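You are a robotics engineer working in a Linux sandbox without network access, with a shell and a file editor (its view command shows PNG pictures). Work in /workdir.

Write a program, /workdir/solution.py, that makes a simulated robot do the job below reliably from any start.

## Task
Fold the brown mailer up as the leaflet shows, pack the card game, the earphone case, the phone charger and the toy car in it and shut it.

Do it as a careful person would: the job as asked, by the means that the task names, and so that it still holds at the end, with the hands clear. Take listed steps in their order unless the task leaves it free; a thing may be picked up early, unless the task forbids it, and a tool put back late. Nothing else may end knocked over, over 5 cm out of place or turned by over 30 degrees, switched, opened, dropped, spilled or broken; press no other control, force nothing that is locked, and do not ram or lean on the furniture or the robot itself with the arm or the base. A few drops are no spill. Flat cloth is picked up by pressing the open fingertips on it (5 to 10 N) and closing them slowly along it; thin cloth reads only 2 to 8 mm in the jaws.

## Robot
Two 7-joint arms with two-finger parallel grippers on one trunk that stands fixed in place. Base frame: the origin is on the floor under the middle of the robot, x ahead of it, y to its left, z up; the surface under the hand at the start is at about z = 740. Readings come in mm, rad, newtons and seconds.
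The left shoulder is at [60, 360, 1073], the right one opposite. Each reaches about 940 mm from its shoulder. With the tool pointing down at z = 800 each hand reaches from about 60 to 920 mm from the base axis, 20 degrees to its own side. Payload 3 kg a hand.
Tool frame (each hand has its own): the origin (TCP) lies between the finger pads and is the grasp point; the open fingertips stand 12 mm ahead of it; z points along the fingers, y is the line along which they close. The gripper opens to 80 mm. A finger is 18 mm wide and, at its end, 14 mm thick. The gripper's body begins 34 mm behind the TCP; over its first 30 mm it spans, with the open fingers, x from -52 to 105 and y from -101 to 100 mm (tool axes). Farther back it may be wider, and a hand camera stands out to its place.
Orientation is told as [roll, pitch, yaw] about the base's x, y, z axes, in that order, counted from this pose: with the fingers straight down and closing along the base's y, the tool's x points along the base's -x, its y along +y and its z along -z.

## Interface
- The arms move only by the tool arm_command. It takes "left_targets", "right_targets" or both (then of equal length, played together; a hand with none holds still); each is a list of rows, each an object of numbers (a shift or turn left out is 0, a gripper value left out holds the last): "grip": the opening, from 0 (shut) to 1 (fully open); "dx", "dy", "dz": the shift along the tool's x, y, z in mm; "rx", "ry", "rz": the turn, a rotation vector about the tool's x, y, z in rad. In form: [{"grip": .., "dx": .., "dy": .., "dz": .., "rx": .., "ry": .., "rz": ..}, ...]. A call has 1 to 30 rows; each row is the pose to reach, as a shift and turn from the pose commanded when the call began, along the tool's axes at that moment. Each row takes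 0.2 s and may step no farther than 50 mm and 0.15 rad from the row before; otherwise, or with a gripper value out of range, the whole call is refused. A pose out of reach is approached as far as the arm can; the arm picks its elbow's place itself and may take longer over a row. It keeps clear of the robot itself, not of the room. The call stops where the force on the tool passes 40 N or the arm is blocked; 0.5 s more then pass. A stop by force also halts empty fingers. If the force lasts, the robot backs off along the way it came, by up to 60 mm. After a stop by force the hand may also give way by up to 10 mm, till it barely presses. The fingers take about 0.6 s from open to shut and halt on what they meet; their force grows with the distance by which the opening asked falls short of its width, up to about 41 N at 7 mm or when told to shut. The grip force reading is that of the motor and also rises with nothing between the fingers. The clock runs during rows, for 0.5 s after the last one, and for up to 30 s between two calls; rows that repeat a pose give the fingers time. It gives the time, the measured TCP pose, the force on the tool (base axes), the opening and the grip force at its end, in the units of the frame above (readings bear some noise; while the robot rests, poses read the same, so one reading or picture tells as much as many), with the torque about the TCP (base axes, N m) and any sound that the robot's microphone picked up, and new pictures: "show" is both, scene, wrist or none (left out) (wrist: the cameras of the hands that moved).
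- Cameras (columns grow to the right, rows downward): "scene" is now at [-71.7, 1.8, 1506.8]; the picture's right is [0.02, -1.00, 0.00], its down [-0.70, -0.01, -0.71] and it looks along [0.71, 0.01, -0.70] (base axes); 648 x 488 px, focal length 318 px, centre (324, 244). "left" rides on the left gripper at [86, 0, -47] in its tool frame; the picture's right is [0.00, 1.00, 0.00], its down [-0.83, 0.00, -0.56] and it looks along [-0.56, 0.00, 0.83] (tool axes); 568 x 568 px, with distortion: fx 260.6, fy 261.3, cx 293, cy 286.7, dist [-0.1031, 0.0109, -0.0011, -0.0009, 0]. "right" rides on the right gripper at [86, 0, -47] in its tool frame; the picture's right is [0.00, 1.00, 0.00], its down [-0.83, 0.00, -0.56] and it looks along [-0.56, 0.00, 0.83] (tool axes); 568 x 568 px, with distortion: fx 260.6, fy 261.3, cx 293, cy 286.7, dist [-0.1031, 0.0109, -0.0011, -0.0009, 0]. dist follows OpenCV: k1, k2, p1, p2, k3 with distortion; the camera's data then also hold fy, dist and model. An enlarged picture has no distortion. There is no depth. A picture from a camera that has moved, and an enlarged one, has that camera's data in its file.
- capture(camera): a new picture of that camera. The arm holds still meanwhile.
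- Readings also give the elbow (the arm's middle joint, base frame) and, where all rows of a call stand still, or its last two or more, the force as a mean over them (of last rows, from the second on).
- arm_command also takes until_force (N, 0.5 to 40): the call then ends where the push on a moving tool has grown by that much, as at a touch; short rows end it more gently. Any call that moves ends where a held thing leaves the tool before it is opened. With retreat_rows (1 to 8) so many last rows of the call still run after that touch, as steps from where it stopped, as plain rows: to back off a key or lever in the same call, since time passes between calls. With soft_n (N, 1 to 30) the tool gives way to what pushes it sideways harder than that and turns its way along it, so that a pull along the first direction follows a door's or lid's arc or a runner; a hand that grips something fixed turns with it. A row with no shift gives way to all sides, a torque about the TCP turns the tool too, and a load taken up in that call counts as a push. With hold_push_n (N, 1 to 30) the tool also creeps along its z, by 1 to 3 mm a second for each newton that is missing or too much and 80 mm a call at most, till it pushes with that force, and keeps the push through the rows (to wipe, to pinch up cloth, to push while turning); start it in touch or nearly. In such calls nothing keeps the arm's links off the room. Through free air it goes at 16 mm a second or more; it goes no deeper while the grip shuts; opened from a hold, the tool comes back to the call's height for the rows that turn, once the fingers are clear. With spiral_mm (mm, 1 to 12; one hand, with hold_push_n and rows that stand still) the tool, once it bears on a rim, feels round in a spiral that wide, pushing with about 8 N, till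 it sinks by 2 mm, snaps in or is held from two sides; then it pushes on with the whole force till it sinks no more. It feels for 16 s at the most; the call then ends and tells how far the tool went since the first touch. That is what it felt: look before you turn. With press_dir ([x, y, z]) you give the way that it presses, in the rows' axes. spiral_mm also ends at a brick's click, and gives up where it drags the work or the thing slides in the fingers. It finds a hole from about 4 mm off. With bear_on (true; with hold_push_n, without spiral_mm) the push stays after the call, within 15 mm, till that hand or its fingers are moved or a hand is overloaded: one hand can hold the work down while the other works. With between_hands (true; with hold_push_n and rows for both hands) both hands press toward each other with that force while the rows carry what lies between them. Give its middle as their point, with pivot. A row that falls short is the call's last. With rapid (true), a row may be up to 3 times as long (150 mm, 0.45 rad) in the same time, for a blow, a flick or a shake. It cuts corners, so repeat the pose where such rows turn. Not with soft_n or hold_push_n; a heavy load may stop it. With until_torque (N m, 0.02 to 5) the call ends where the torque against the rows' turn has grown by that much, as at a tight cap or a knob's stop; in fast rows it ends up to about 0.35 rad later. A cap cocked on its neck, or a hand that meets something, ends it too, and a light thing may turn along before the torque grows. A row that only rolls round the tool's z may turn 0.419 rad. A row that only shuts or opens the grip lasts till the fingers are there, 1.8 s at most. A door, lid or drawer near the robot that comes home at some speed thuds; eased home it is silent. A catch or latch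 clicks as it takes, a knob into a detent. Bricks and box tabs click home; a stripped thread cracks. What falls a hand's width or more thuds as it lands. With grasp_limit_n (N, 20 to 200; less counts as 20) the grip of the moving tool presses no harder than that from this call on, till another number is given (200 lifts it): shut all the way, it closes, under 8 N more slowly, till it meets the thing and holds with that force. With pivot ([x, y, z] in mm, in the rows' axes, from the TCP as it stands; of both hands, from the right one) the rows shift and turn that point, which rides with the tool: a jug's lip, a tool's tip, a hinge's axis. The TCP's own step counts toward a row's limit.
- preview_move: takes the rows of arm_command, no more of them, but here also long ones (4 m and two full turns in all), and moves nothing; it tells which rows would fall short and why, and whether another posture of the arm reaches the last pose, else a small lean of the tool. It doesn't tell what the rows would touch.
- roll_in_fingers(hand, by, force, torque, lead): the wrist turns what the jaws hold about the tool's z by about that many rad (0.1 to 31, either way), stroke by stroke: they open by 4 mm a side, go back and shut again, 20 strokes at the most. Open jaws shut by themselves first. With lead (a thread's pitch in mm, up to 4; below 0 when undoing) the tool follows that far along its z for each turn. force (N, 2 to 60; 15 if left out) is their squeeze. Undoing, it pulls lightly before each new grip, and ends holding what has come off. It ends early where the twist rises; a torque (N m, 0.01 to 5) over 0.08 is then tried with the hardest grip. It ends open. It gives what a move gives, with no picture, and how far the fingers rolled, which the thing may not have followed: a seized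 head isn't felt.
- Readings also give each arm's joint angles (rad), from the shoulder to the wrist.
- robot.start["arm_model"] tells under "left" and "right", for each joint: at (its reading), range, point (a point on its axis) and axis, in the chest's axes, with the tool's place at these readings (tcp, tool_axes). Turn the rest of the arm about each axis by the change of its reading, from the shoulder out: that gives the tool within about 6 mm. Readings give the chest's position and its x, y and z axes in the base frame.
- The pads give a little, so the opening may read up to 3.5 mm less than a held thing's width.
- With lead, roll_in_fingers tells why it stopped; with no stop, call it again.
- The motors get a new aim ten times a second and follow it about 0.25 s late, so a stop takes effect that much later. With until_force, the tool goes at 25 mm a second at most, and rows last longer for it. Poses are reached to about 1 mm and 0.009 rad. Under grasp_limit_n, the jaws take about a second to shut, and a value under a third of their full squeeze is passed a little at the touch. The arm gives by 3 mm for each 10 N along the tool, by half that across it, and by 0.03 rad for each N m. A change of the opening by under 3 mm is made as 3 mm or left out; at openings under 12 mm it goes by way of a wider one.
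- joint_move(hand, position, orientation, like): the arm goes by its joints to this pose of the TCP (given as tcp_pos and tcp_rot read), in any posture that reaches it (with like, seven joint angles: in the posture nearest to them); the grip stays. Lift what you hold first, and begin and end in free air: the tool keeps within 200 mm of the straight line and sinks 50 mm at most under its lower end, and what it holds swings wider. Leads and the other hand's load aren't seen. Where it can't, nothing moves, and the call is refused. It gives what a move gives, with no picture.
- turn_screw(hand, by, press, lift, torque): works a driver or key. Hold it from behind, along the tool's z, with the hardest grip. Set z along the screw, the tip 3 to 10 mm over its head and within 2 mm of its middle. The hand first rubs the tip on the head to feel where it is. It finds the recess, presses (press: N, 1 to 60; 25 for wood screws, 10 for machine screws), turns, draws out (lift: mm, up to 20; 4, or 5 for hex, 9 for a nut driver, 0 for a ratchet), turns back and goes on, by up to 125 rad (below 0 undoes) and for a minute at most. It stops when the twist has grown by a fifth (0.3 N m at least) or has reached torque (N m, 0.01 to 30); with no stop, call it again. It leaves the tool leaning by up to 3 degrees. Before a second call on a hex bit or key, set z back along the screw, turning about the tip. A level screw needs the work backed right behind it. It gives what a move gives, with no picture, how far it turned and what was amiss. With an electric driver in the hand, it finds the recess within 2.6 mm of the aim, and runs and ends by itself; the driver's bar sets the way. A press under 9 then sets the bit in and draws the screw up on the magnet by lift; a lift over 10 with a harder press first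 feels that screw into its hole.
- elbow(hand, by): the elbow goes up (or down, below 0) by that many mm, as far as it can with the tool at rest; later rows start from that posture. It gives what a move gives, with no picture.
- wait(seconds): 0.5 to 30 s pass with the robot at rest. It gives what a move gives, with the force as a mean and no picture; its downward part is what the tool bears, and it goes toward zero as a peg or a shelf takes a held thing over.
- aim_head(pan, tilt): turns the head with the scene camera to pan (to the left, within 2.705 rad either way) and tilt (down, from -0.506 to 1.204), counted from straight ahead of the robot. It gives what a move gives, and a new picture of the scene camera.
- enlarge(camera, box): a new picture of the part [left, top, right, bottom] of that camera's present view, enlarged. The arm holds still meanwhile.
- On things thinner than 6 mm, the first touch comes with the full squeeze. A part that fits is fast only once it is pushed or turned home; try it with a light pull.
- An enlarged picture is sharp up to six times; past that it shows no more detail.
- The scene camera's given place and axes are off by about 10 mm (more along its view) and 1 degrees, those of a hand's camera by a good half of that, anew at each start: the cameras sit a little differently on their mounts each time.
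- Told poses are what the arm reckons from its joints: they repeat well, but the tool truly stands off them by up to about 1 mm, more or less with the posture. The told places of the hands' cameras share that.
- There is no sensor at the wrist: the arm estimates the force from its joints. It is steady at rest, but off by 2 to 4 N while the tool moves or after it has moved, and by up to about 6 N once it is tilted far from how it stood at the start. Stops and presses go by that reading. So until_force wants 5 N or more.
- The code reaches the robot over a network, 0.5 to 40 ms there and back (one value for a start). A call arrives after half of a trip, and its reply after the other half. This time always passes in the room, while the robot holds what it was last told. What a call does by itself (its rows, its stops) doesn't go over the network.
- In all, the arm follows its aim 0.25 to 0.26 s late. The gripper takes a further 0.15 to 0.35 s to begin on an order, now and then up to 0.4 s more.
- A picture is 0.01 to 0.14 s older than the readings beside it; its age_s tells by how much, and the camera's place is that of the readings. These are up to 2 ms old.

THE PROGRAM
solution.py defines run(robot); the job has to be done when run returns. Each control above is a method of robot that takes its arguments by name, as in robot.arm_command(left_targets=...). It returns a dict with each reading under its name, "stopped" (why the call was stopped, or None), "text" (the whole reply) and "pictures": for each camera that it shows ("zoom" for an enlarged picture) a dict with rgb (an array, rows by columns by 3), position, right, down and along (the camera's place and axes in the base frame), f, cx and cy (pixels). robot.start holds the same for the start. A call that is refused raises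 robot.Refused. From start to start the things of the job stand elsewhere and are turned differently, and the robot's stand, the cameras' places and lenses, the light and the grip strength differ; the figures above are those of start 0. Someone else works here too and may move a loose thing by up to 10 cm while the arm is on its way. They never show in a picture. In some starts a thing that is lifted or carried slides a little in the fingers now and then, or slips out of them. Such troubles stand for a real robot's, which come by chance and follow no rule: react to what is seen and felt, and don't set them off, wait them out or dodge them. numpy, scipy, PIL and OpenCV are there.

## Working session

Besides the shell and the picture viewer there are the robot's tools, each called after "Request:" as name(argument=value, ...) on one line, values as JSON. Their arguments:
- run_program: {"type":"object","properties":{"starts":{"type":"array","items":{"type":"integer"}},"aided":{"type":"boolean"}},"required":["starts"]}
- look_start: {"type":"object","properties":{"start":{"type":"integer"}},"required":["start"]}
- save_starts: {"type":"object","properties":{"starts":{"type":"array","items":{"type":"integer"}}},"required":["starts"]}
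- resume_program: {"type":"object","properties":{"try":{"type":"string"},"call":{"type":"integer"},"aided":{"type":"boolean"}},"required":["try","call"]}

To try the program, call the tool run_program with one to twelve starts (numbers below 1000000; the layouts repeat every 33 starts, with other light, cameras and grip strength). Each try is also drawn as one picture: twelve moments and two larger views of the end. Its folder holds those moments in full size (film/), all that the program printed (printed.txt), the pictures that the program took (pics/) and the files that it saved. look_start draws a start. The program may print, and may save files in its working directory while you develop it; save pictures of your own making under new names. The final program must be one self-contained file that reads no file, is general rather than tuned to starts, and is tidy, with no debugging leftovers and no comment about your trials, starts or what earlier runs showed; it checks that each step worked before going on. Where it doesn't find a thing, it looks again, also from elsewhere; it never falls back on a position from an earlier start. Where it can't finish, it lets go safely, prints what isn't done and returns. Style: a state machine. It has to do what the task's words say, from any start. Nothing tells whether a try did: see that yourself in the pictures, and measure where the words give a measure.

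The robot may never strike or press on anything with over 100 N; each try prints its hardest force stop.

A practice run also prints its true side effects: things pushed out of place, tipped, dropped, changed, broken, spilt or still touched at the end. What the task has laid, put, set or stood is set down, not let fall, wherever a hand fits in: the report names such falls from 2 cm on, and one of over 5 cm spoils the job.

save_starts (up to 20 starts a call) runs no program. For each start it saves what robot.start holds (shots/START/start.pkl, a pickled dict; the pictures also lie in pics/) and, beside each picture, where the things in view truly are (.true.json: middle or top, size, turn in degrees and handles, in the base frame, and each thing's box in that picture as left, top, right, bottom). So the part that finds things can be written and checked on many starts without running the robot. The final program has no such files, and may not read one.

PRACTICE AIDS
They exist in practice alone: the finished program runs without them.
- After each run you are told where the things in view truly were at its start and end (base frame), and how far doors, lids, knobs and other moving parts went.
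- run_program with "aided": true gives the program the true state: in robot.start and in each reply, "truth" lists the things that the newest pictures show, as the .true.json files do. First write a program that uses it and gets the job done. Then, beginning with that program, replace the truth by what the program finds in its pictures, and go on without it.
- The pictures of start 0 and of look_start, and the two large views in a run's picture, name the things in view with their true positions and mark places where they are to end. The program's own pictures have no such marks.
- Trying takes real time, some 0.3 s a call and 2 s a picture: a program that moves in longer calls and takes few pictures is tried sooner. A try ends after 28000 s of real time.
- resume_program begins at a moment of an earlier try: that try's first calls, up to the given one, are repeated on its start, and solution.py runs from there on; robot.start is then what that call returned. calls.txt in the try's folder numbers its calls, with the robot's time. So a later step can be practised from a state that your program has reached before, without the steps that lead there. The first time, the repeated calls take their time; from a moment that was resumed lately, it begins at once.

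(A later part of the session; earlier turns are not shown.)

View /workdir/pics/m.png

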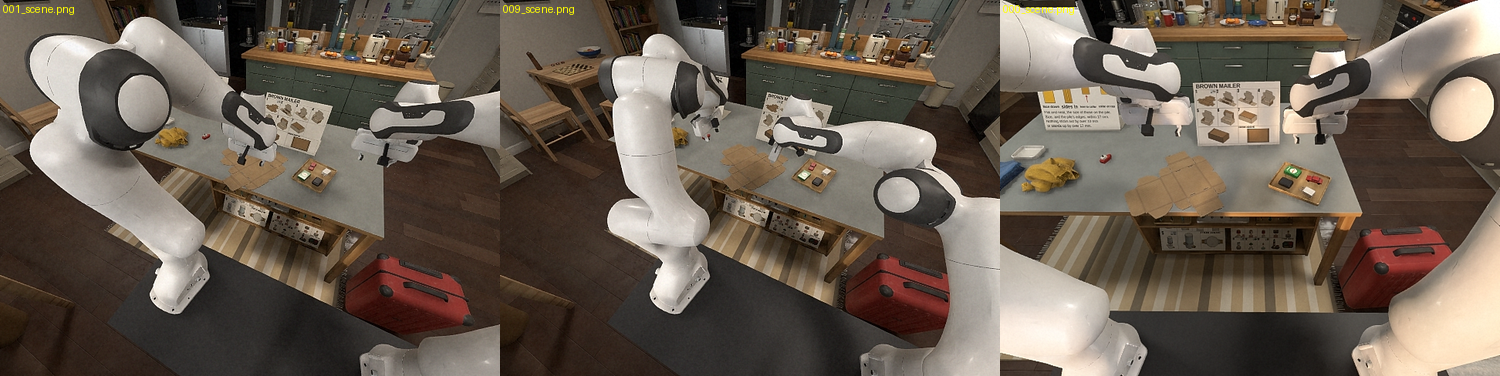

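```bash
cd /workdir && wc -l src/*.py
```

```text
  151 src/a_geometry.py
  238 src/b_vision.py
  173 src/c_arms.py
  410 src/d_moves.py
   99 src/e_plan.py
  419 src/f_job.py
   86 src/z_dev.py
 1576 total
```

```bash
cd /workdir && cat src/a_geometry.py src/c_arms.py
```

```text
"""Folds a flat mailer, packs four things in it and shuts it.

Lengths are in mm and angles in degrees. Most poses are given in the mailer's frame: the origin
lies on the table under the middle of its base, x points to its right, y to its lid and z up.
"""
import re
from collections import Counter, namedtuple
from contextlib import suppress
from copy import copy

import cv2
import numpy as np
from scipy.spatial.transform import Rotation

TABLE_Z = 740.0
LEFT, RIGHT = -1, 1
HAND = {LEFT: "left", RIGHT: "right"}
SHOULDER = {side: np.array([60, -360 * side, 1073 - TABLE_Z]) for side in HAND}


class StepFailed(Exception):
    """A step did not go as it should."""


class FellShort(StepFailed):
    """An arm could not take a pose."""


# ---------------------------------------------------------------- geometry

def vec(*values):
    return np.array(values, float)


def cos_sin(angle):
    return vec(np.cos(np.radians(angle)), np.sin(np.radians(angle)))


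def turn(x=0.0, y=0.0, z=0.0):
    """The matrix of a rotation vector."""
    return cv2.Rodrigues(np.radians(vec(x, y, z)))[0]


def wrap(angle):
    return (angle + 180) % 360 - 180


def onto_table(points, places):
    """Base x and y of points in a thing's frame, for one place (x, y, yaw) or for many."""
    points, places = np.asarray(points, float), np.asarray(places, float)[..., None, :]
    c, s = cos_sin(places[..., 2])
    x, y = points[:, 0], points[:, 1]
    return np.stack([places[..., 0] + c * x - s * y, places[..., 1] + s * x + c * y], -1)


def into_frame(points, place):
    """The reverse of onto_table, for one place."""
    return (np.asarray(points, float)[..., :2] - place[:2]) @ turn(z=place[2])[:2, :2]


def rectangle(x0, x1, y0, y1):
    return np.array([(x0, y0), (x1, y0), (x1, y1), (x0, y1)], float)


def along_outline(corners, spacing):
    """Points along a polygon's sides, and the side's direction at each."""
    points, directions = [], []
    for a, b in zip(corners, np.roll(corners, -1, 0)):
        length = np.linalg.norm(b - a)
        count = max(1, int(length / spacing))
        points.append(a + np.outer((np.arange(count) + 0.5) / count, b - a))
        directions.append(np.tile((b - a) / length, (count, 1)))
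    return np.vstack(points), np.vstack(directions)


# ---------------------------------------------------------------- shapes

class Panel:
    """A convex slab that may hang on another by a hinge, as it lies when all is flat."""

    def __init__(self, outline, parent=None, hinge=(0, 0), axis=(0, 0), bottom=0.0, top=3.0):
        self.outline, self.parent = np.array(outline, float), parent
        self.hinge, self.axis = vec(*hinge, (bottom + top) / 2), vec(*axis, 0)
        points, directions = along_outline(self.outline, 7)
        self.corners = np.vstack([np.insert(self.outline, 2, z, 1) for z in (bottom, top)])
        self.points = np.vstack([np.insert(points, 2, z, 1) for z in (bottom, top)])
        self.directions = np.tile(np.insert(directions, 2, 0, 1), (2, 1))


def mailer_panels():
    ear = np.array([(90, 61.5), (143, 61.5), (143, 97), (118, 111), (90, 113)])
    wing = np.array([(82, 117), (96, 121), (110, 131), (122, 146), (131, 165), (131, 201), (82, 218)])
    inner = np.array([(158.3, -54.3), (214.5, -51), (214.5, 51), (158.3, 54.3)])
    tuck = [(-77, 224.4), (77, 224.4), (77, 257), (71, 271), (57, 277), (-57, 277), (-71, 271), (-77, 257)]
    panels = {
        "base": Panel(rectangle(-93.3, 93.3, -56.5, 56.5)),
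        "front": Panel(rectangle(-90, 90, -114.5, -56.5), "base", (0, -56.5), (-1, 0)),
        "back": Panel(rectangle(-90, 90, 56.5, 114.4), "base", (0, 56.5), (1, 0)),
        "lid": Panel(rectangle(-82, 82, 114.4, 224.4), "back", (0, 114.4), (1, 0)),
        "tuck": Panel(tuck, "lid", (0, 224.4), (1, 0)),
    }
    for side, name in HAND.items():
        for part, outline, parent, hinge in (
                ("front ear", ear * (1, -1), "front", 90), ("back ear", ear, "back", 90),
                ("wall", rectangle(93.3, 151.3, -57.5, 57.5), "base", 93.3),
                ("top", rectangle(151.3, 158.3, -54.5, 54.5), f"{name} wall", 151.3),
                ("inner wall", inner, f"{name} top", 158.3), ("wing", wing, "lid", 82)):
            panels[f"{name} {part}"] = Panel(outline * (side, 1), parent, (side * hinge, 0), (0, -side))
    return panels


def block(length, width, height, floor=0.0, bevel=0.0):
    def slab(inset, rise, parent):
        x, y = length / 2 - inset, width / 2 - inset
        corners = np.float32(np.vstack([rectangle(-x, x, bevel - y, y - bevel), rectangle(bevel - x, x - bevel, -y, y)]))
        return Panel(cv2.convexHull(corners)[:, 0], parent, bottom=floor + rise, top=floor + height - rise)

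    return {"base": slab(0, bevel, None), "core": slab(bevel, 0, "base")}


MAILER = mailer_panels()
TRAY_SIZE = vec(180, 225, 16)
TRAY = block(*TRAY_SIZE)
TRAY_FLOOR = 5.0


def panel_frames(shape, state):
    """Each panel's rotation and shift into the base frame. A state holds x, y, yaw and hinge angles."""
    frames = {}
    for name, panel in shape.items():
        if panel.parent is None:
            frames[name] = turn(z=state["yaw"]), vec(state["x"], state["y"], TABLE_Z)
        else:
            axes, shift = frames[panel.parent]
            fold = turn(*panel.axis * state.get(name, 0.0))
            frames[name] = axes @ fold, shift + axes @ (panel.hinge - fold @ panel.hinge)
    return frames


def placed(shape, state, what):
    """The corners or outline points of all panels in the base frame, panel by panel."""
    return [getattr(shape[name], what) @ axes.T + shift for name, (axes, shift) in panel_frames(shape, state).items()]


def place_of(state):
    return vec(state["x"], state["y"], state["yaw"])


def put_at(state, place):
    return dict(state, x=place[0], y=place[1], yaw=place[2])


# ---------------------------------------------------------------- poses

Pose = namedtuple("Pose", "position axes gap")
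POINTING_DOWN = np.diag([-1.0, 1.0, -1.0])
TIP, CAMERA_EDGE, FAR_EDGE = (0, 0, 12), (9, 0, 12), (-9, 0, 12)


def tool(yaw=0.0, lean_x=0.0, lean_y=0.0):
    """Tool axes. At yaw 0 the camera is toward -x and the jaws close along y; the hand leans toward +x and +y."""
    return turn(-lean_y, lean_x) @ turn(z=yaw) @ POINTING_DOWN


def pose(at, axes, gap=None, point=TIP):
    """The pose that brings a point of the tool to a place."""
    return Pose(vec(*at) - axes @ vec(*point), axes, gap)


def sided(side, at, yaw, out=0.0, back=0.0, gap=None, point=TIP):
    """A pose as given for the right side, mirrored for the left."""
    axes = tool(90 + side * (yaw - 90), side * out, back)
    return pose(vec(*at) * (side, 1, 1), axes, gap, vec(*point) * (1, side, 1))


def shifted(p, x=0.0, y=0.0, z=0.0):
    return p._replace(position=p.position + (x, y, z))


def drawn_back(p, distance):
    return shifted(p, *-distance * p.axes[:, 2])


def swung(p, centre, x=0.0, y=0.0, z=0.0):
    rotation = turn(x, y, z)
    return Pose(rotation @ (p.position - centre) + centre, rotation @ p.axes, p.gap)


def opened(p, gap):
    return p._replace(gap=gap)


def from_frame(p, place):
    """A pose in a thing's frame as one in the base frame."""
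    return shifted(swung(p, np.zeros(3), z=place[2]), place[0], place[1], TABLE_Z)


def to_frame(p, place):
    return swung(shifted(p, -place[0], -place[1], -TABLE_Z), np.zeros(3), z=-place[2])


def rotation_between(a, b):
    return Rotation.from_matrix(a.axes.T @ b.axes).as_rotvec()


# ---------------------------------------------------------------- the arms

class Arms:
    """Moves the hands along poses that are given in the frame at self.place."""

    ROW_TURN, CALL_ROWS, CALL_TURN = 0.13, 30, 2.9

    def __init__(self, robot):
        self.robot, self.reading = robot, robot.start
        self.place = vec(0, 0, 0)
        self.aim = {side: self.measured(side) for side in HAND}
        self.clicks = 0

    def measured(self, side):
        axes = Rotation.from_euler("xyz", self.reading[f"{HAND[side]}_tcp_rot"]).as_matrix() @ POINTING_DOWN
        return Pose(vec(*self.reading[f"{HAND[side]}_tcp_pos"]), axes, None)

    def here(self, side, gap=None):
        return opened(to_frame(self.aim[side], self.place), gap)

    def follow(self, poses, route, step):
        """Takes the frame along a route of places, with hands that ride in it, as far as they get."""
        ways = {side: [to_frame(from_frame(p, place), self.place) for place in route] for side, p in poses.items()}
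        self.place = route[-max(self.move(ways, step, may_stop=True), 1)]

    def gap(self, side):
        return self.reading[f"{HAND[side]}_finger_gap"]

    def holds(self, side):
        return self.reading[f"{HAND[side]}_grasp_force"] > 12

    def wait(self, seconds):
        self.reading = self.robot.wait(seconds=seconds)

    def is_twisted(self, side):
        _, shoulder, upper_arm, _, forearm, *_ = self.reading[f"{HAND[side]}_joint angles"]
        return shoulder < -0.3 or not -0.35 < upper_arm < 1.3 or abs(forearm) > 1

    def untwist(self, side, target):
        """Goes to a pose in the base frame by the joints, so that the elbow is up and the wrist is not flipped."""
        x, y = target.position[:2] - SHOULDER[side][:2]
        bearing = float(side * np.arctan2(y, x))
        self.reading = self.robot.joint_move(
            hand=HAND[side], position=target.position.tolist(), like=[bearing - 0.3, 0.3, 0.3, 2.1, 0, 1, bearing - 1.6],
            orientation=Rotation.from_matrix(target.axes @ POINTING_DOWN).as_euler("xyz").tolist())
        self.aim[side] = self.measured(side)

    def move(self, ways, step=40.0, may_stop=False, **options):
        """Plays a list of poses for each hand named, in rows of at most `step` mm (one number, or one for each pose).

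        Where a stop is allowed for, by may_stop or until_force, it returns how many poses were not reached.
        After another stop by force it takes up both hands' ways again, more slowly.
        """
        length = max(map(len, ways.values()))
        ways = {side: [from_frame(p, self.place) for p in way + way[-1:] * (length - len(way))]
                for side, way in ways.items()}
        steps, before, jolts = np.resize(step, length), dict(self.aim), 0
        while len(steps):
            rows, reached = self.rows(ways, steps)
            stopped, done = self.send(rows, options)
            ways = {side: way[reached[done]:] for side, way in ways.items()}
            steps = steps[reached[done]:]
            if stopped and (may_stop or "until_force" in options):
                return max(len(steps), 1)
            if stopped == "fell short":
                raise FellShort("a hand did not reach its pose")
            if stopped and "left the tool" not in stopped:
                jolts += 1
                if jolts > 2:
                    raise StepFailed(f"a hand keeps being {stopped}")
                ways = {side: ways.get(side, [before[side]] * len(steps)) for side in HAND}
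                steps = np.minimum(steps / 2, 8)
        return 0

    def rows(self, ways, steps):
        """The rows of the next call, and how many poses of the ways are reached after each number of rows."""
        rows, reached, last = [], [0], dict(self.aim)
        for number, step in enumerate(steps):
            legs = {side: (way[number].position - last[side].position, rotation_between(last[side], way[number]))
                    for side, way in ways.items()}
            count = int(np.ceil(max(max(np.linalg.norm(shift) / step, np.linalg.norm(spin) / self.ROW_TURN, 1)
                                    for shift, spin in legs.values()) - 1e-6))
            for part in np.arange(1, count + 1) / count:
                row = {side: Pose(last[side].position + part * shift, last[side].axes @ turn(*np.degrees(part * spin)),
                                  ways[side][number].gap) for side, (shift, spin) in legs.items()}
                if len(rows) == self.CALL_ROWS or any(
                        np.linalg.norm(rotation_between(self.aim[side], row[side])) > self.CALL_TURN for side in row):
                    return rows, reached
                rows.append(row)
                reached.append(number + (part == 1))
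            last = rows[-1]
        return rows, reached

    def send(self, rows, options):
        """One call. Returns why it stopped, if it did, and how many of its rows are done."""
        targets = {}
        for side in rows[0]:
            begin, listed = self.aim[side], []
            for row in rows:
                numbers = np.r_[begin.axes.T @ (row[side].position - begin.position), rotation_between(begin, row[side])]
                listed.append(dict(zip(("dx", "dy", "dz", "rx", "ry", "rz"), map(float, numbers))))
                if row[side].gap is not None:
                    listed[-1]["grip"] = float(np.clip(row[side].gap / 80, 0, 1))
            targets[f"{HAND[side]}_targets"] = listed
        self.reading = self.robot.arm_command(**targets, **options)
        lines = self.reading["text"].splitlines()
        self.clicks += sum(line.count("click") for line in lines if line.startswith("heard"))
        stopped = self.reading["stopped"] and next((line for line in lines if line.startswith("stopped")), "stopped")
        overloaded = "passed its limit" in (stopped or "")
        for side in HAND:
            wanted, found = rows[-1].get(side, self.aim[side]), self.measured(side)
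            miss = max(np.linalg.norm(found.position - wanted.position), 150 * np.linalg.norm(rotation_between(found, wanted)))
            unloaded = np.linalg.norm(self.reading[f"{HAND[side]}_wrist_force"]) < 5
            astray = miss > (3 if unloaded else 22)
            self.aim[side] = found if astray or overloaded or (stopped and side in rows[-1]) else wanted
            stopped = stopped or ("fell short" if astray and miss > 15 else None)
        at_row = re.search(r"stopped in row (\d+)", stopped or "")
        return stopped, int(at_row.group(1)) - 1 if at_row else len(rows)
```

```bash
cd /workdir && cat src/b_vision.py src/e_plan.py
```

```text
# ---------------------------------------------------------------- vision

class Camera:
    """What is learnt about a camera: how it sits off its told place (shift, then turn), and its colour gains."""

    def __init__(self, name):
        self.name, self.mount, self.gains = name, np.zeros(6), np.ones(3, np.float32)


class View:
    """One picture of a camera. Of a hand's picture only the part above the fingers is used."""

    def __init__(self, camera, picture):
        self.camera = camera
        self.position = np.array(picture["position"], float)
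        self.axes = np.array([picture[name] for name in ("right", "down", "along")], float)
        self.focal = vec(picture["f"], picture.get("fy", picture["f"]))
        self.centre = vec(picture["cx"], picture["cy"])
        self.distortion = vec(0, 0, 0, 0, 0) if picture.get("dist") is None else vec(*picture["dist"])
        self.rgb = cv2.GaussianBlur(np.asarray(picture["rgb"], np.float32), (0, 0), 0.7)
        if camera.name != "scene":
            self.rgb = self.rgb[:int(self.centre[1] + 0.26 * self.focal[1])]

    def balance(self, area):
        """Sets the camera's gains so that the table, the least warm colour in the area, is grey and 100 bright."""
        colours = self.from_above(area, 15).reshape(-1, 3)
        colours = colours[colours.min(1) > 20]
        if len(colours) > 30:
            colours = colours[np.abs(warmth(colours) - np.percentile(warmth(colours), 12)) < 0.1]
            tint = np.median(colours / colours.mean(1, keepdims=True), 0)
            self.camera.gains *= 100 / (tint * np.median(colours.mean(1)))

    def in_frame(self, place):
        """The same view for use with x and y in a thing's frame."""
        view = copy(self)
        view.position, view.axes = vec(*into_frame(self.position, place), self.position[2]), self.axes @ turn(z=place[2])
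        return view

    def eye(self):
        return self.position + self.camera.mount[:3] @ self.axes

    def project(self, points):
        """Where points lie in the picture, in pixels from its centre and without distortion."""
        local = (points - self.eye()) @ self.axes.T @ turn(*self.camera.mount[3:])
        return local[..., :2] / np.maximum(local[..., 2:], 10) * self.focal

    def colours(self, spots):
        """The colours at a table of such spots; black outside the picture."""
        k1, k2, p1, p2, k3 = self.distortion
        x, y = np.moveaxis(np.clip(spots / self.focal, -2, 2), -1, 0)
        r2 = x * x + y * y
        gain = 1 + r2 * (k1 + r2 * (k2 + r2 * k3))
        bent = np.stack([x * gain + 2 * p1 * x * y + p2 * (r2 + 2 * x * x),
                         y * gain + 2 * p2 * x * y + p1 * (r2 + 2 * y * y)], -1)
        pixels = (bent * self.focal + self.centre - 0.5).astype(np.float32)
        colours = cv2.remap(self.rgb, pixels.reshape(len(pixels), -1, 2), None, cv2.INTER_LINEAR)
        return colours.reshape(*spots.shape[:-1], 3) * self.camera.gains

    def from_above(self, area, cell, height=0.0):
        """The picture as a map of a level plane. The area is x0, x1, y0, y1; rows run along y."""
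        x, y = np.meshgrid(np.arange(*area[:2], cell), np.arange(*area[2:], cell))
        return self.colours(self.project(np.stack([x, y, np.full(x.shape, TABLE_Z + height)], -1)))


def warmth(colours):
    return (colours[..., 0] - colours[..., 2]) / (colours[..., 0] + colours[..., 2] + 8)


def is_brown(colours):
    red, green, blue = np.moveaxis(colours, -1, 0)
    return (warmth(colours) > 0.13) & (green > 0.55 * red) & (green < red)


def is_green(colours):
    red, green, blue = np.moveaxis(colours, -1, 0)
    return (green > 1.15 * red) & (green > 1.04 * blue)


def is_red(colours):
    red, green, blue = np.moveaxis(colours, -1, 0)
    return (red > 1.25 * green) & (green - blue < 0.3 * (red - blue)) & (red > 50)


def blackness(colours):
    return np.clip((105 - colours.max(-1)) / 45, 0, 1) * (np.abs(warmth(colours)) < 0.15) * colours.any(-1)


def whiteness(colours):
    return np.clip((colours.min(-1) - 75) / 55, 0, 1) * (np.abs(warmth(colours)) < 0.18)


def around(point, distance):
    return point[0] - distance, point[0] + distance, point[1] - distance, point[1] + distance


def search(shape, state, view, looks_like, area, yaws, cell, height=0.0):
    """The place in an area where the shape best covers what has its colour, and a score up to 1."""
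    eye, middle = view.eye(), vec(np.mean(area[:2]), np.mean(area[2:]))

    def shadows(yaw):
        corners = placed(shape, put_at(state, (*middle, yaw)), "corners")
        return [(eye + (c - eye) * (eye[2] - TABLE_Z - height) / (eye[2] - c[:, 2:]).clip(60))[:, :2] - middle for c in corners]

    outlines = {yaw: shadows(yaw) for yaw in yaws}
    half = int(max(np.abs(np.vstack(o)).max() for o in outlines.values()) / cell) + 7
    wide = np.add(area, half * cell * vec(-1, 1, -1, 1))
    match = looks_like(view.from_above(wide, cell, height)).astype(np.float32)
    best = -1.0, None
    for yaw, outline in outlines.items():
        inside = np.zeros((2 * half + 1,) * 2, np.uint8)
        for corners in outline:
            cv2.fillConvexPoly(inside, cv2.convexHull(np.int32((corners / cell + half) * 16)), 1, shift=4)
        ring = cv2.dilate(inside, np.ones((11, 11), np.uint8)) - inside
        scores = cv2.matchTemplate(match, np.float32(inside / inside.sum() - ring / ring.sum()), cv2.TM_CCORR)
        _, score, _, (column, row) = cv2.minMaxLoc(scores)
        if score > best[0]:
            best = score, vec(area[0] + column * cell, area[2] + row * cell, wrap(yaw))
    return best[1], best[0]


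def spot(item, view, area, light=1.0):
    """The item as it lies in an area of a view, flat or on its side, or None."""
    def match(item, area, yaws, cell):
        shape = block(item.length, item.width, item.height, item.floor, item.bevel)
        return search(shape, {}, view, lambda colours: item.looks_like(colours / light), area, yaws, cell, item.floor + item.height)

    flat = item._replace(width=max(item.width, item.height), height=min(item.width, item.height))
    place, score = match(flat, area, range(0, 180, 10), 2.5)
    item = flat
    if score < 0.55:
        upright = flat._replace(width=flat.height, height=flat.width)
        other_place, other_score = match(upright, area, range(0, 180, 10), 2.5)
        if other_score > score + 0.12:
            item, place, score = upright, other_place, other_score - 0.08
    if score > 0.42:
        return item._replace(place=match(item, around(place, 6), place[2] + np.arange(-12, 13, 2), 0.8)[0])
    return None


def silhouette(shape, state, view):
    """The shape's outline points that stand against the background: their numbers, spots and outward normals."""
    frames = panel_frames(shape, state)
    points = np.vstack(placed(shape, state, "points"))
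    directions = np.vstack([panel.directions @ frames[name][0].T for name, panel in shape.items()])
    spots = view.project(points)
    normals = (view.project(points + directions) - spots)[:, ::-1] * (1, -1)
    normals /= np.linalg.norm(normals, axis=1, keepdims=True) + 1e-9
    probes = spots + np.multiply.outer(vec(0.15, 2, 4, -0.15, -2, -4), normals)
    covered = np.zeros(probes.shape[:2], bool)
    for corners in placed(shape, state, "corners"):
        hull = cv2.convexHull(np.float32(view.project(corners)))[:, 0]
        inward = (np.roll(hull, -1, 0) - hull)[:, ::-1] * (-1, 1)
        covered |= (probes @ inward.T >= (hull * inward).sum(1)).all(-1)
    ahead, behind = ~covered[:3].any(0), ~covered[3:].any(0)
    normals[behind] *= -1
    numbers = np.flatnonzero((ahead != behind) & (view.colours(spots).sum(1) > 0))
    return numbers, spots[numbers], normals[numbers]


def find_edges(view, spots, normals, reach):
    """How far out along each normal brown gives way to grey, and whether it does so within reach."""
    steps = np.arange(-reach - 3, reach + 3.1, 0.5)
    colours = view.colours(spots[:, None] + steps[:, None] * normals[:, None])
    warm, rows = warmth(colours), np.arange(len(spots))
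    inside, outside = warm[:, :-8], warm[:, 8:]
    drop = (inside - outside) * ((inside > 0.11) & (outside < 0.6 * inside) & (colours[:, 8:].min(-1) > 22))
    best = np.argmax(drop * (1 - 0.5 * (steps[4:-4] / reach) ** 2).clip(0), 1)
    window = best[:, None] + np.arange(9)
    profile = (colours[..., 0] - colours[..., 2])[rows[:, None], window]
    slope = np.clip(-np.diff(profile), 0, None) ** 2 + 1e-9
    offsets = (slope * (steps[window[:, 1:]] - 0.25)).sum(1) / slope.sum(1)
    return offsets, drop[rows, best] > 0.07


Fit = namedtuple("Fit", "state share spread")


def fit(shape, state, views, doubt, reaches=(14, 8, 5, 3), calibrate=()):
    """Moves a brown shape until its outline lies on the edges in the views.

    Doubt tells by how much each free entry of the state may be off. The mounts of the cameras under
    calibrate are fitted too. The result has the share of the outline that was found in place, and
    how uncertain each free entry remains.
    """
    names = list(doubt)
    first = np.r_[[state.get(name, 0.0) for name in names], np.zeros(6 * len(calibrate))]
    values = np.concatenate([first[:len(names)], *(camera.mount for camera in calibrate)])
    scale = np.r_[list(doubt.values()), np.tile(vec(8, 8, 12, 1, 1, 1), len(calibrate))]

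    def apply(values):
        for camera, mount in zip(calibrate, values[len(names):].reshape(-1, 6)):
            camera.mount = mount
        return dict(state, **dict(zip(names, values)))

    def misses(values):
        points = np.vstack(placed(shape, apply(values), "points"))
        return np.concatenate([((view.project(points[numbers]) - edges) * normals).sum(1)
                               for view, numbers, edges, normals in matches])

    for reach in reaches:
        matches, expected = [], 0
        for view in views:
            numbers, spots, normals = silhouette(shape, apply(values), view)
            if len(numbers):
                offsets, found = find_edges(view, spots, normals, reach)
                matches.append((view, numbers[found], (spots + offsets[:, None] * normals)[found], normals[found]))
                expected += len(numbers)
        if not matches:
            return Fit(state, 0.0, doubt)
        miss = misses(values)
        slopes = np.array([(misses(values + 0.05 * step) - miss) / 0.05 for step in np.eye(len(values))]).T
        change = np.zeros(len(values))
        for width in reach * vec(0.8, 0.5, 0.35, 0.25, 0.25):
            weighted = slopes.T / (1 + ((miss + slopes @ change) / width) ** 2) ** 2 / (6 + reach)
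            certainty = weighted @ slopes + np.diag(scale ** -2.0)
            change = -np.linalg.solve(certainty, weighted @ miss + (values - first) / scale ** 2)
        values = values + change
    share = np.sum(np.abs(misses(values)) < 1.5) / expected
    return Fit(apply(values), share, dict(zip(names, np.sqrt(np.diag(np.linalg.inv(certainty))))))


def find_table_edge(view, beyond):
    """The table's near edge as x at y = 0 and its slope, looked for nearer than the x given."""
    area, cell = (250, beyond, -250, 550), 2
    colours = view.from_above(area, cell)
    table = (np.abs(warmth(colours)) < 0.1) & (colours.mean(-1) > 40)
    lightness = np.log(colours + 8)
    step = np.abs(lightness[:, 4:] - lightness[:, :-4]).sum(-1).clip(0, 1.2)
    grey_beyond = cv2.blur(table.astype(np.float32), (21, 1), anchor=(0, 0))
    strength = step * grey_beyond[:, 4:] * np.roll(colours.any(-1), 3, 1)[:, :-4]
    ys, best = np.arange(area[2], area[3], cell), (0.0, None)
    for slope in np.arange(-0.12, 0.12, 0.003):
        shear = np.array([[1, slope, slope * ys[0] / cell], [0, 1, 0]])
        line = cv2.warpAffine(strength, shear, strength.shape[::-1], flags=cv2.INTER_LINEAR | cv2.WARP_INVERSE_MAP).mean(0)
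        best = max(best, (line.max(), (area[0] + (line.argmax() + 2) * cell, slope)), key=lambda pair: pair[0])
    return best[1] if best[0] > 0.15 else None



# ---------------------------------------------------------------- where to work

HAND_CORNERS = np.array([(x, y, z) for x in (-21, 21) for y in (-100, -50, 50, 100) for z in (-34, -90)]
                        + [(x, y, 12) for x in (-9, 9) for y in (-14, 14)] + [(105, 0, -50), (-53, 0, -45)], float)
TRAY_TOP = 32.0


class Rehearsal:
    """Stands in for the arms and notes the poses of some steps without moving anything."""

    def __init__(self, *steps):
        self.poses = {side: [] for side in HAND}
        for step, *arguments in steps:
            step(self, *arguments)

    def move(self, ways, **_):
        for side, way in ways.items():
            self.poses[side] += way

    def here(self, side, gap=None):
        return opened(self.poses[side][-1], gap)

    def wait(self, seconds):
        pass


def overreach(side, poses, places):
    """For each place of the frame, by how much the farthest pose lies beyond the arm's easy reach."""
    places = np.asarray(places, float).reshape(-1, 3)
    c, s = cos_sin(places[:, 2])
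    x, y = (SHOULDER[side][:2] - places[:, :2]).T
    shoulders = np.stack([c * x + s * y, c * y - s * x, np.full(len(c), SHOULDER[side][2])], 1)
    wrists, fingers = np.array([(drawn_back(p, 210).position, p.axes[:, 2]) for p in poses]).swapaxes(0, 1)
    offsets = shoulders[:, None] - wrists
    along = (offsets * fingers).sum(-1)
    aside = np.sqrt(np.maximum((offsets ** 2).sum(-1) - along ** 2, 0))
    return np.hypot(along, aside - 88).max(1) - 700


def within_reach(side, p, place):
    """The pose, drawn toward its shoulder as far as is needed to reach it."""
    toward = into_frame(SHOULDER[side], place) - p.position[:2]
    for _ in range(3):
        p = shifted(p, *max(overreach(side, [p], place)[0] + 10, 0) * toward / np.linalg.norm(toward))
    return p


def reached_for(side, item, box):
    """The item with the lean at which it is taken: away from a box nearby, or toward the shoulder as far as it takes."""
    x, y = into_frame(item.place, box)
    if abs(x) < 210 and abs(y) < 130:
        return item._replace(lean=13 * np.sign(x) * cos_sin(box[2] - item.place[2]))
    toward = into_frame(SHOULDER[side], item.place)
    for angle in range(0, 41, 4):
        item = item._replace(lean=np.clip(angle * toward / np.linalg.norm(toward), (-20, -13), (20, 13)))
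        if overreach(side, [on_item(item)], item.place)[0] <= 0:
            break
    return item


def low_points(state, poses):
    """Where the mailer and the hands come low enough to meet the tray."""
    points = np.vstack(placed(MAILER, put_at(state, (0, 0, 0)), "points")) - (0, 0, TABLE_Z)
    points = np.vstack([points] + [p.position + HAND_CORNERS @ p.axes.T for way in poses.values() for p in way])
    points = points[points[:, 2] < TRAY_TOP, :2]
    return points[np.unique(np.round(points / 16), axis=0, return_index=True)[1]]


def trouble(places, points, poses, tray):
    """For each place, how much too near the tray and how much out of reach the work would be."""
    outside = np.abs(into_frame(onto_table(points, places), tray)) - TRAY_SIZE[:2] / 2
    clearance = (np.linalg.norm(outside.clip(0), axis=-1) + outside.max(-1).clip(None, 0)).min(-1)
    return (22 - clearance).clip(0) + sum(overreach(side, way, places).clip(0) for side, way in poses.items() if way)


def combinations(*ranges):
    return np.stack(np.meshgrid(*ranges), -1).reshape(-1, len(ranges)).astype(float)


def choose_station(state, poses, tray, places, ideal, keep_free=np.zeros((0, 2))):
    """Of the places, the one nearest to the ideal where the hands can work. Staying put is worth something."""
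    cost = (trouble(places, np.vstack([low_points(state, poses), keep_free]), poses, tray) / 4) ** 2
    cost += (((places - ideal) / (40, 150, 12)) ** 2).sum(1)
    cost += 3 * (places != place_of(state)).any(1)
    return places[cost.argmin()]


def choose_route(state, poses, tray, goal, edge):
    """A bent line of places from the mailer's to the goal, as short as tray, reach and edge allow, and its cost."""
    start, points = place_of(state), low_points(state, poses)
    change = vec(*(goal - start)[:2], wrap(goal[2] - start[2]))
    parts = np.linspace(0, 1, 13)[1:, None]
    bends = combinations(range(-80, 81, 20), range(-60, 181, 20), [0])
    routes = start + parts * change + np.sin(np.pi * parts) * bends[:, None]
    cost = (trouble(routes.reshape(-1, 3), points, poses, tray).reshape(len(routes), -1) ** 2).mean(1)
    cost += ((edge + 25 - routes[..., 0].min(1)).clip(0)) ** 2 + np.linalg.norm(bends, axis=1) / 10
    return routes[cost.argmin()], cost.min()
```

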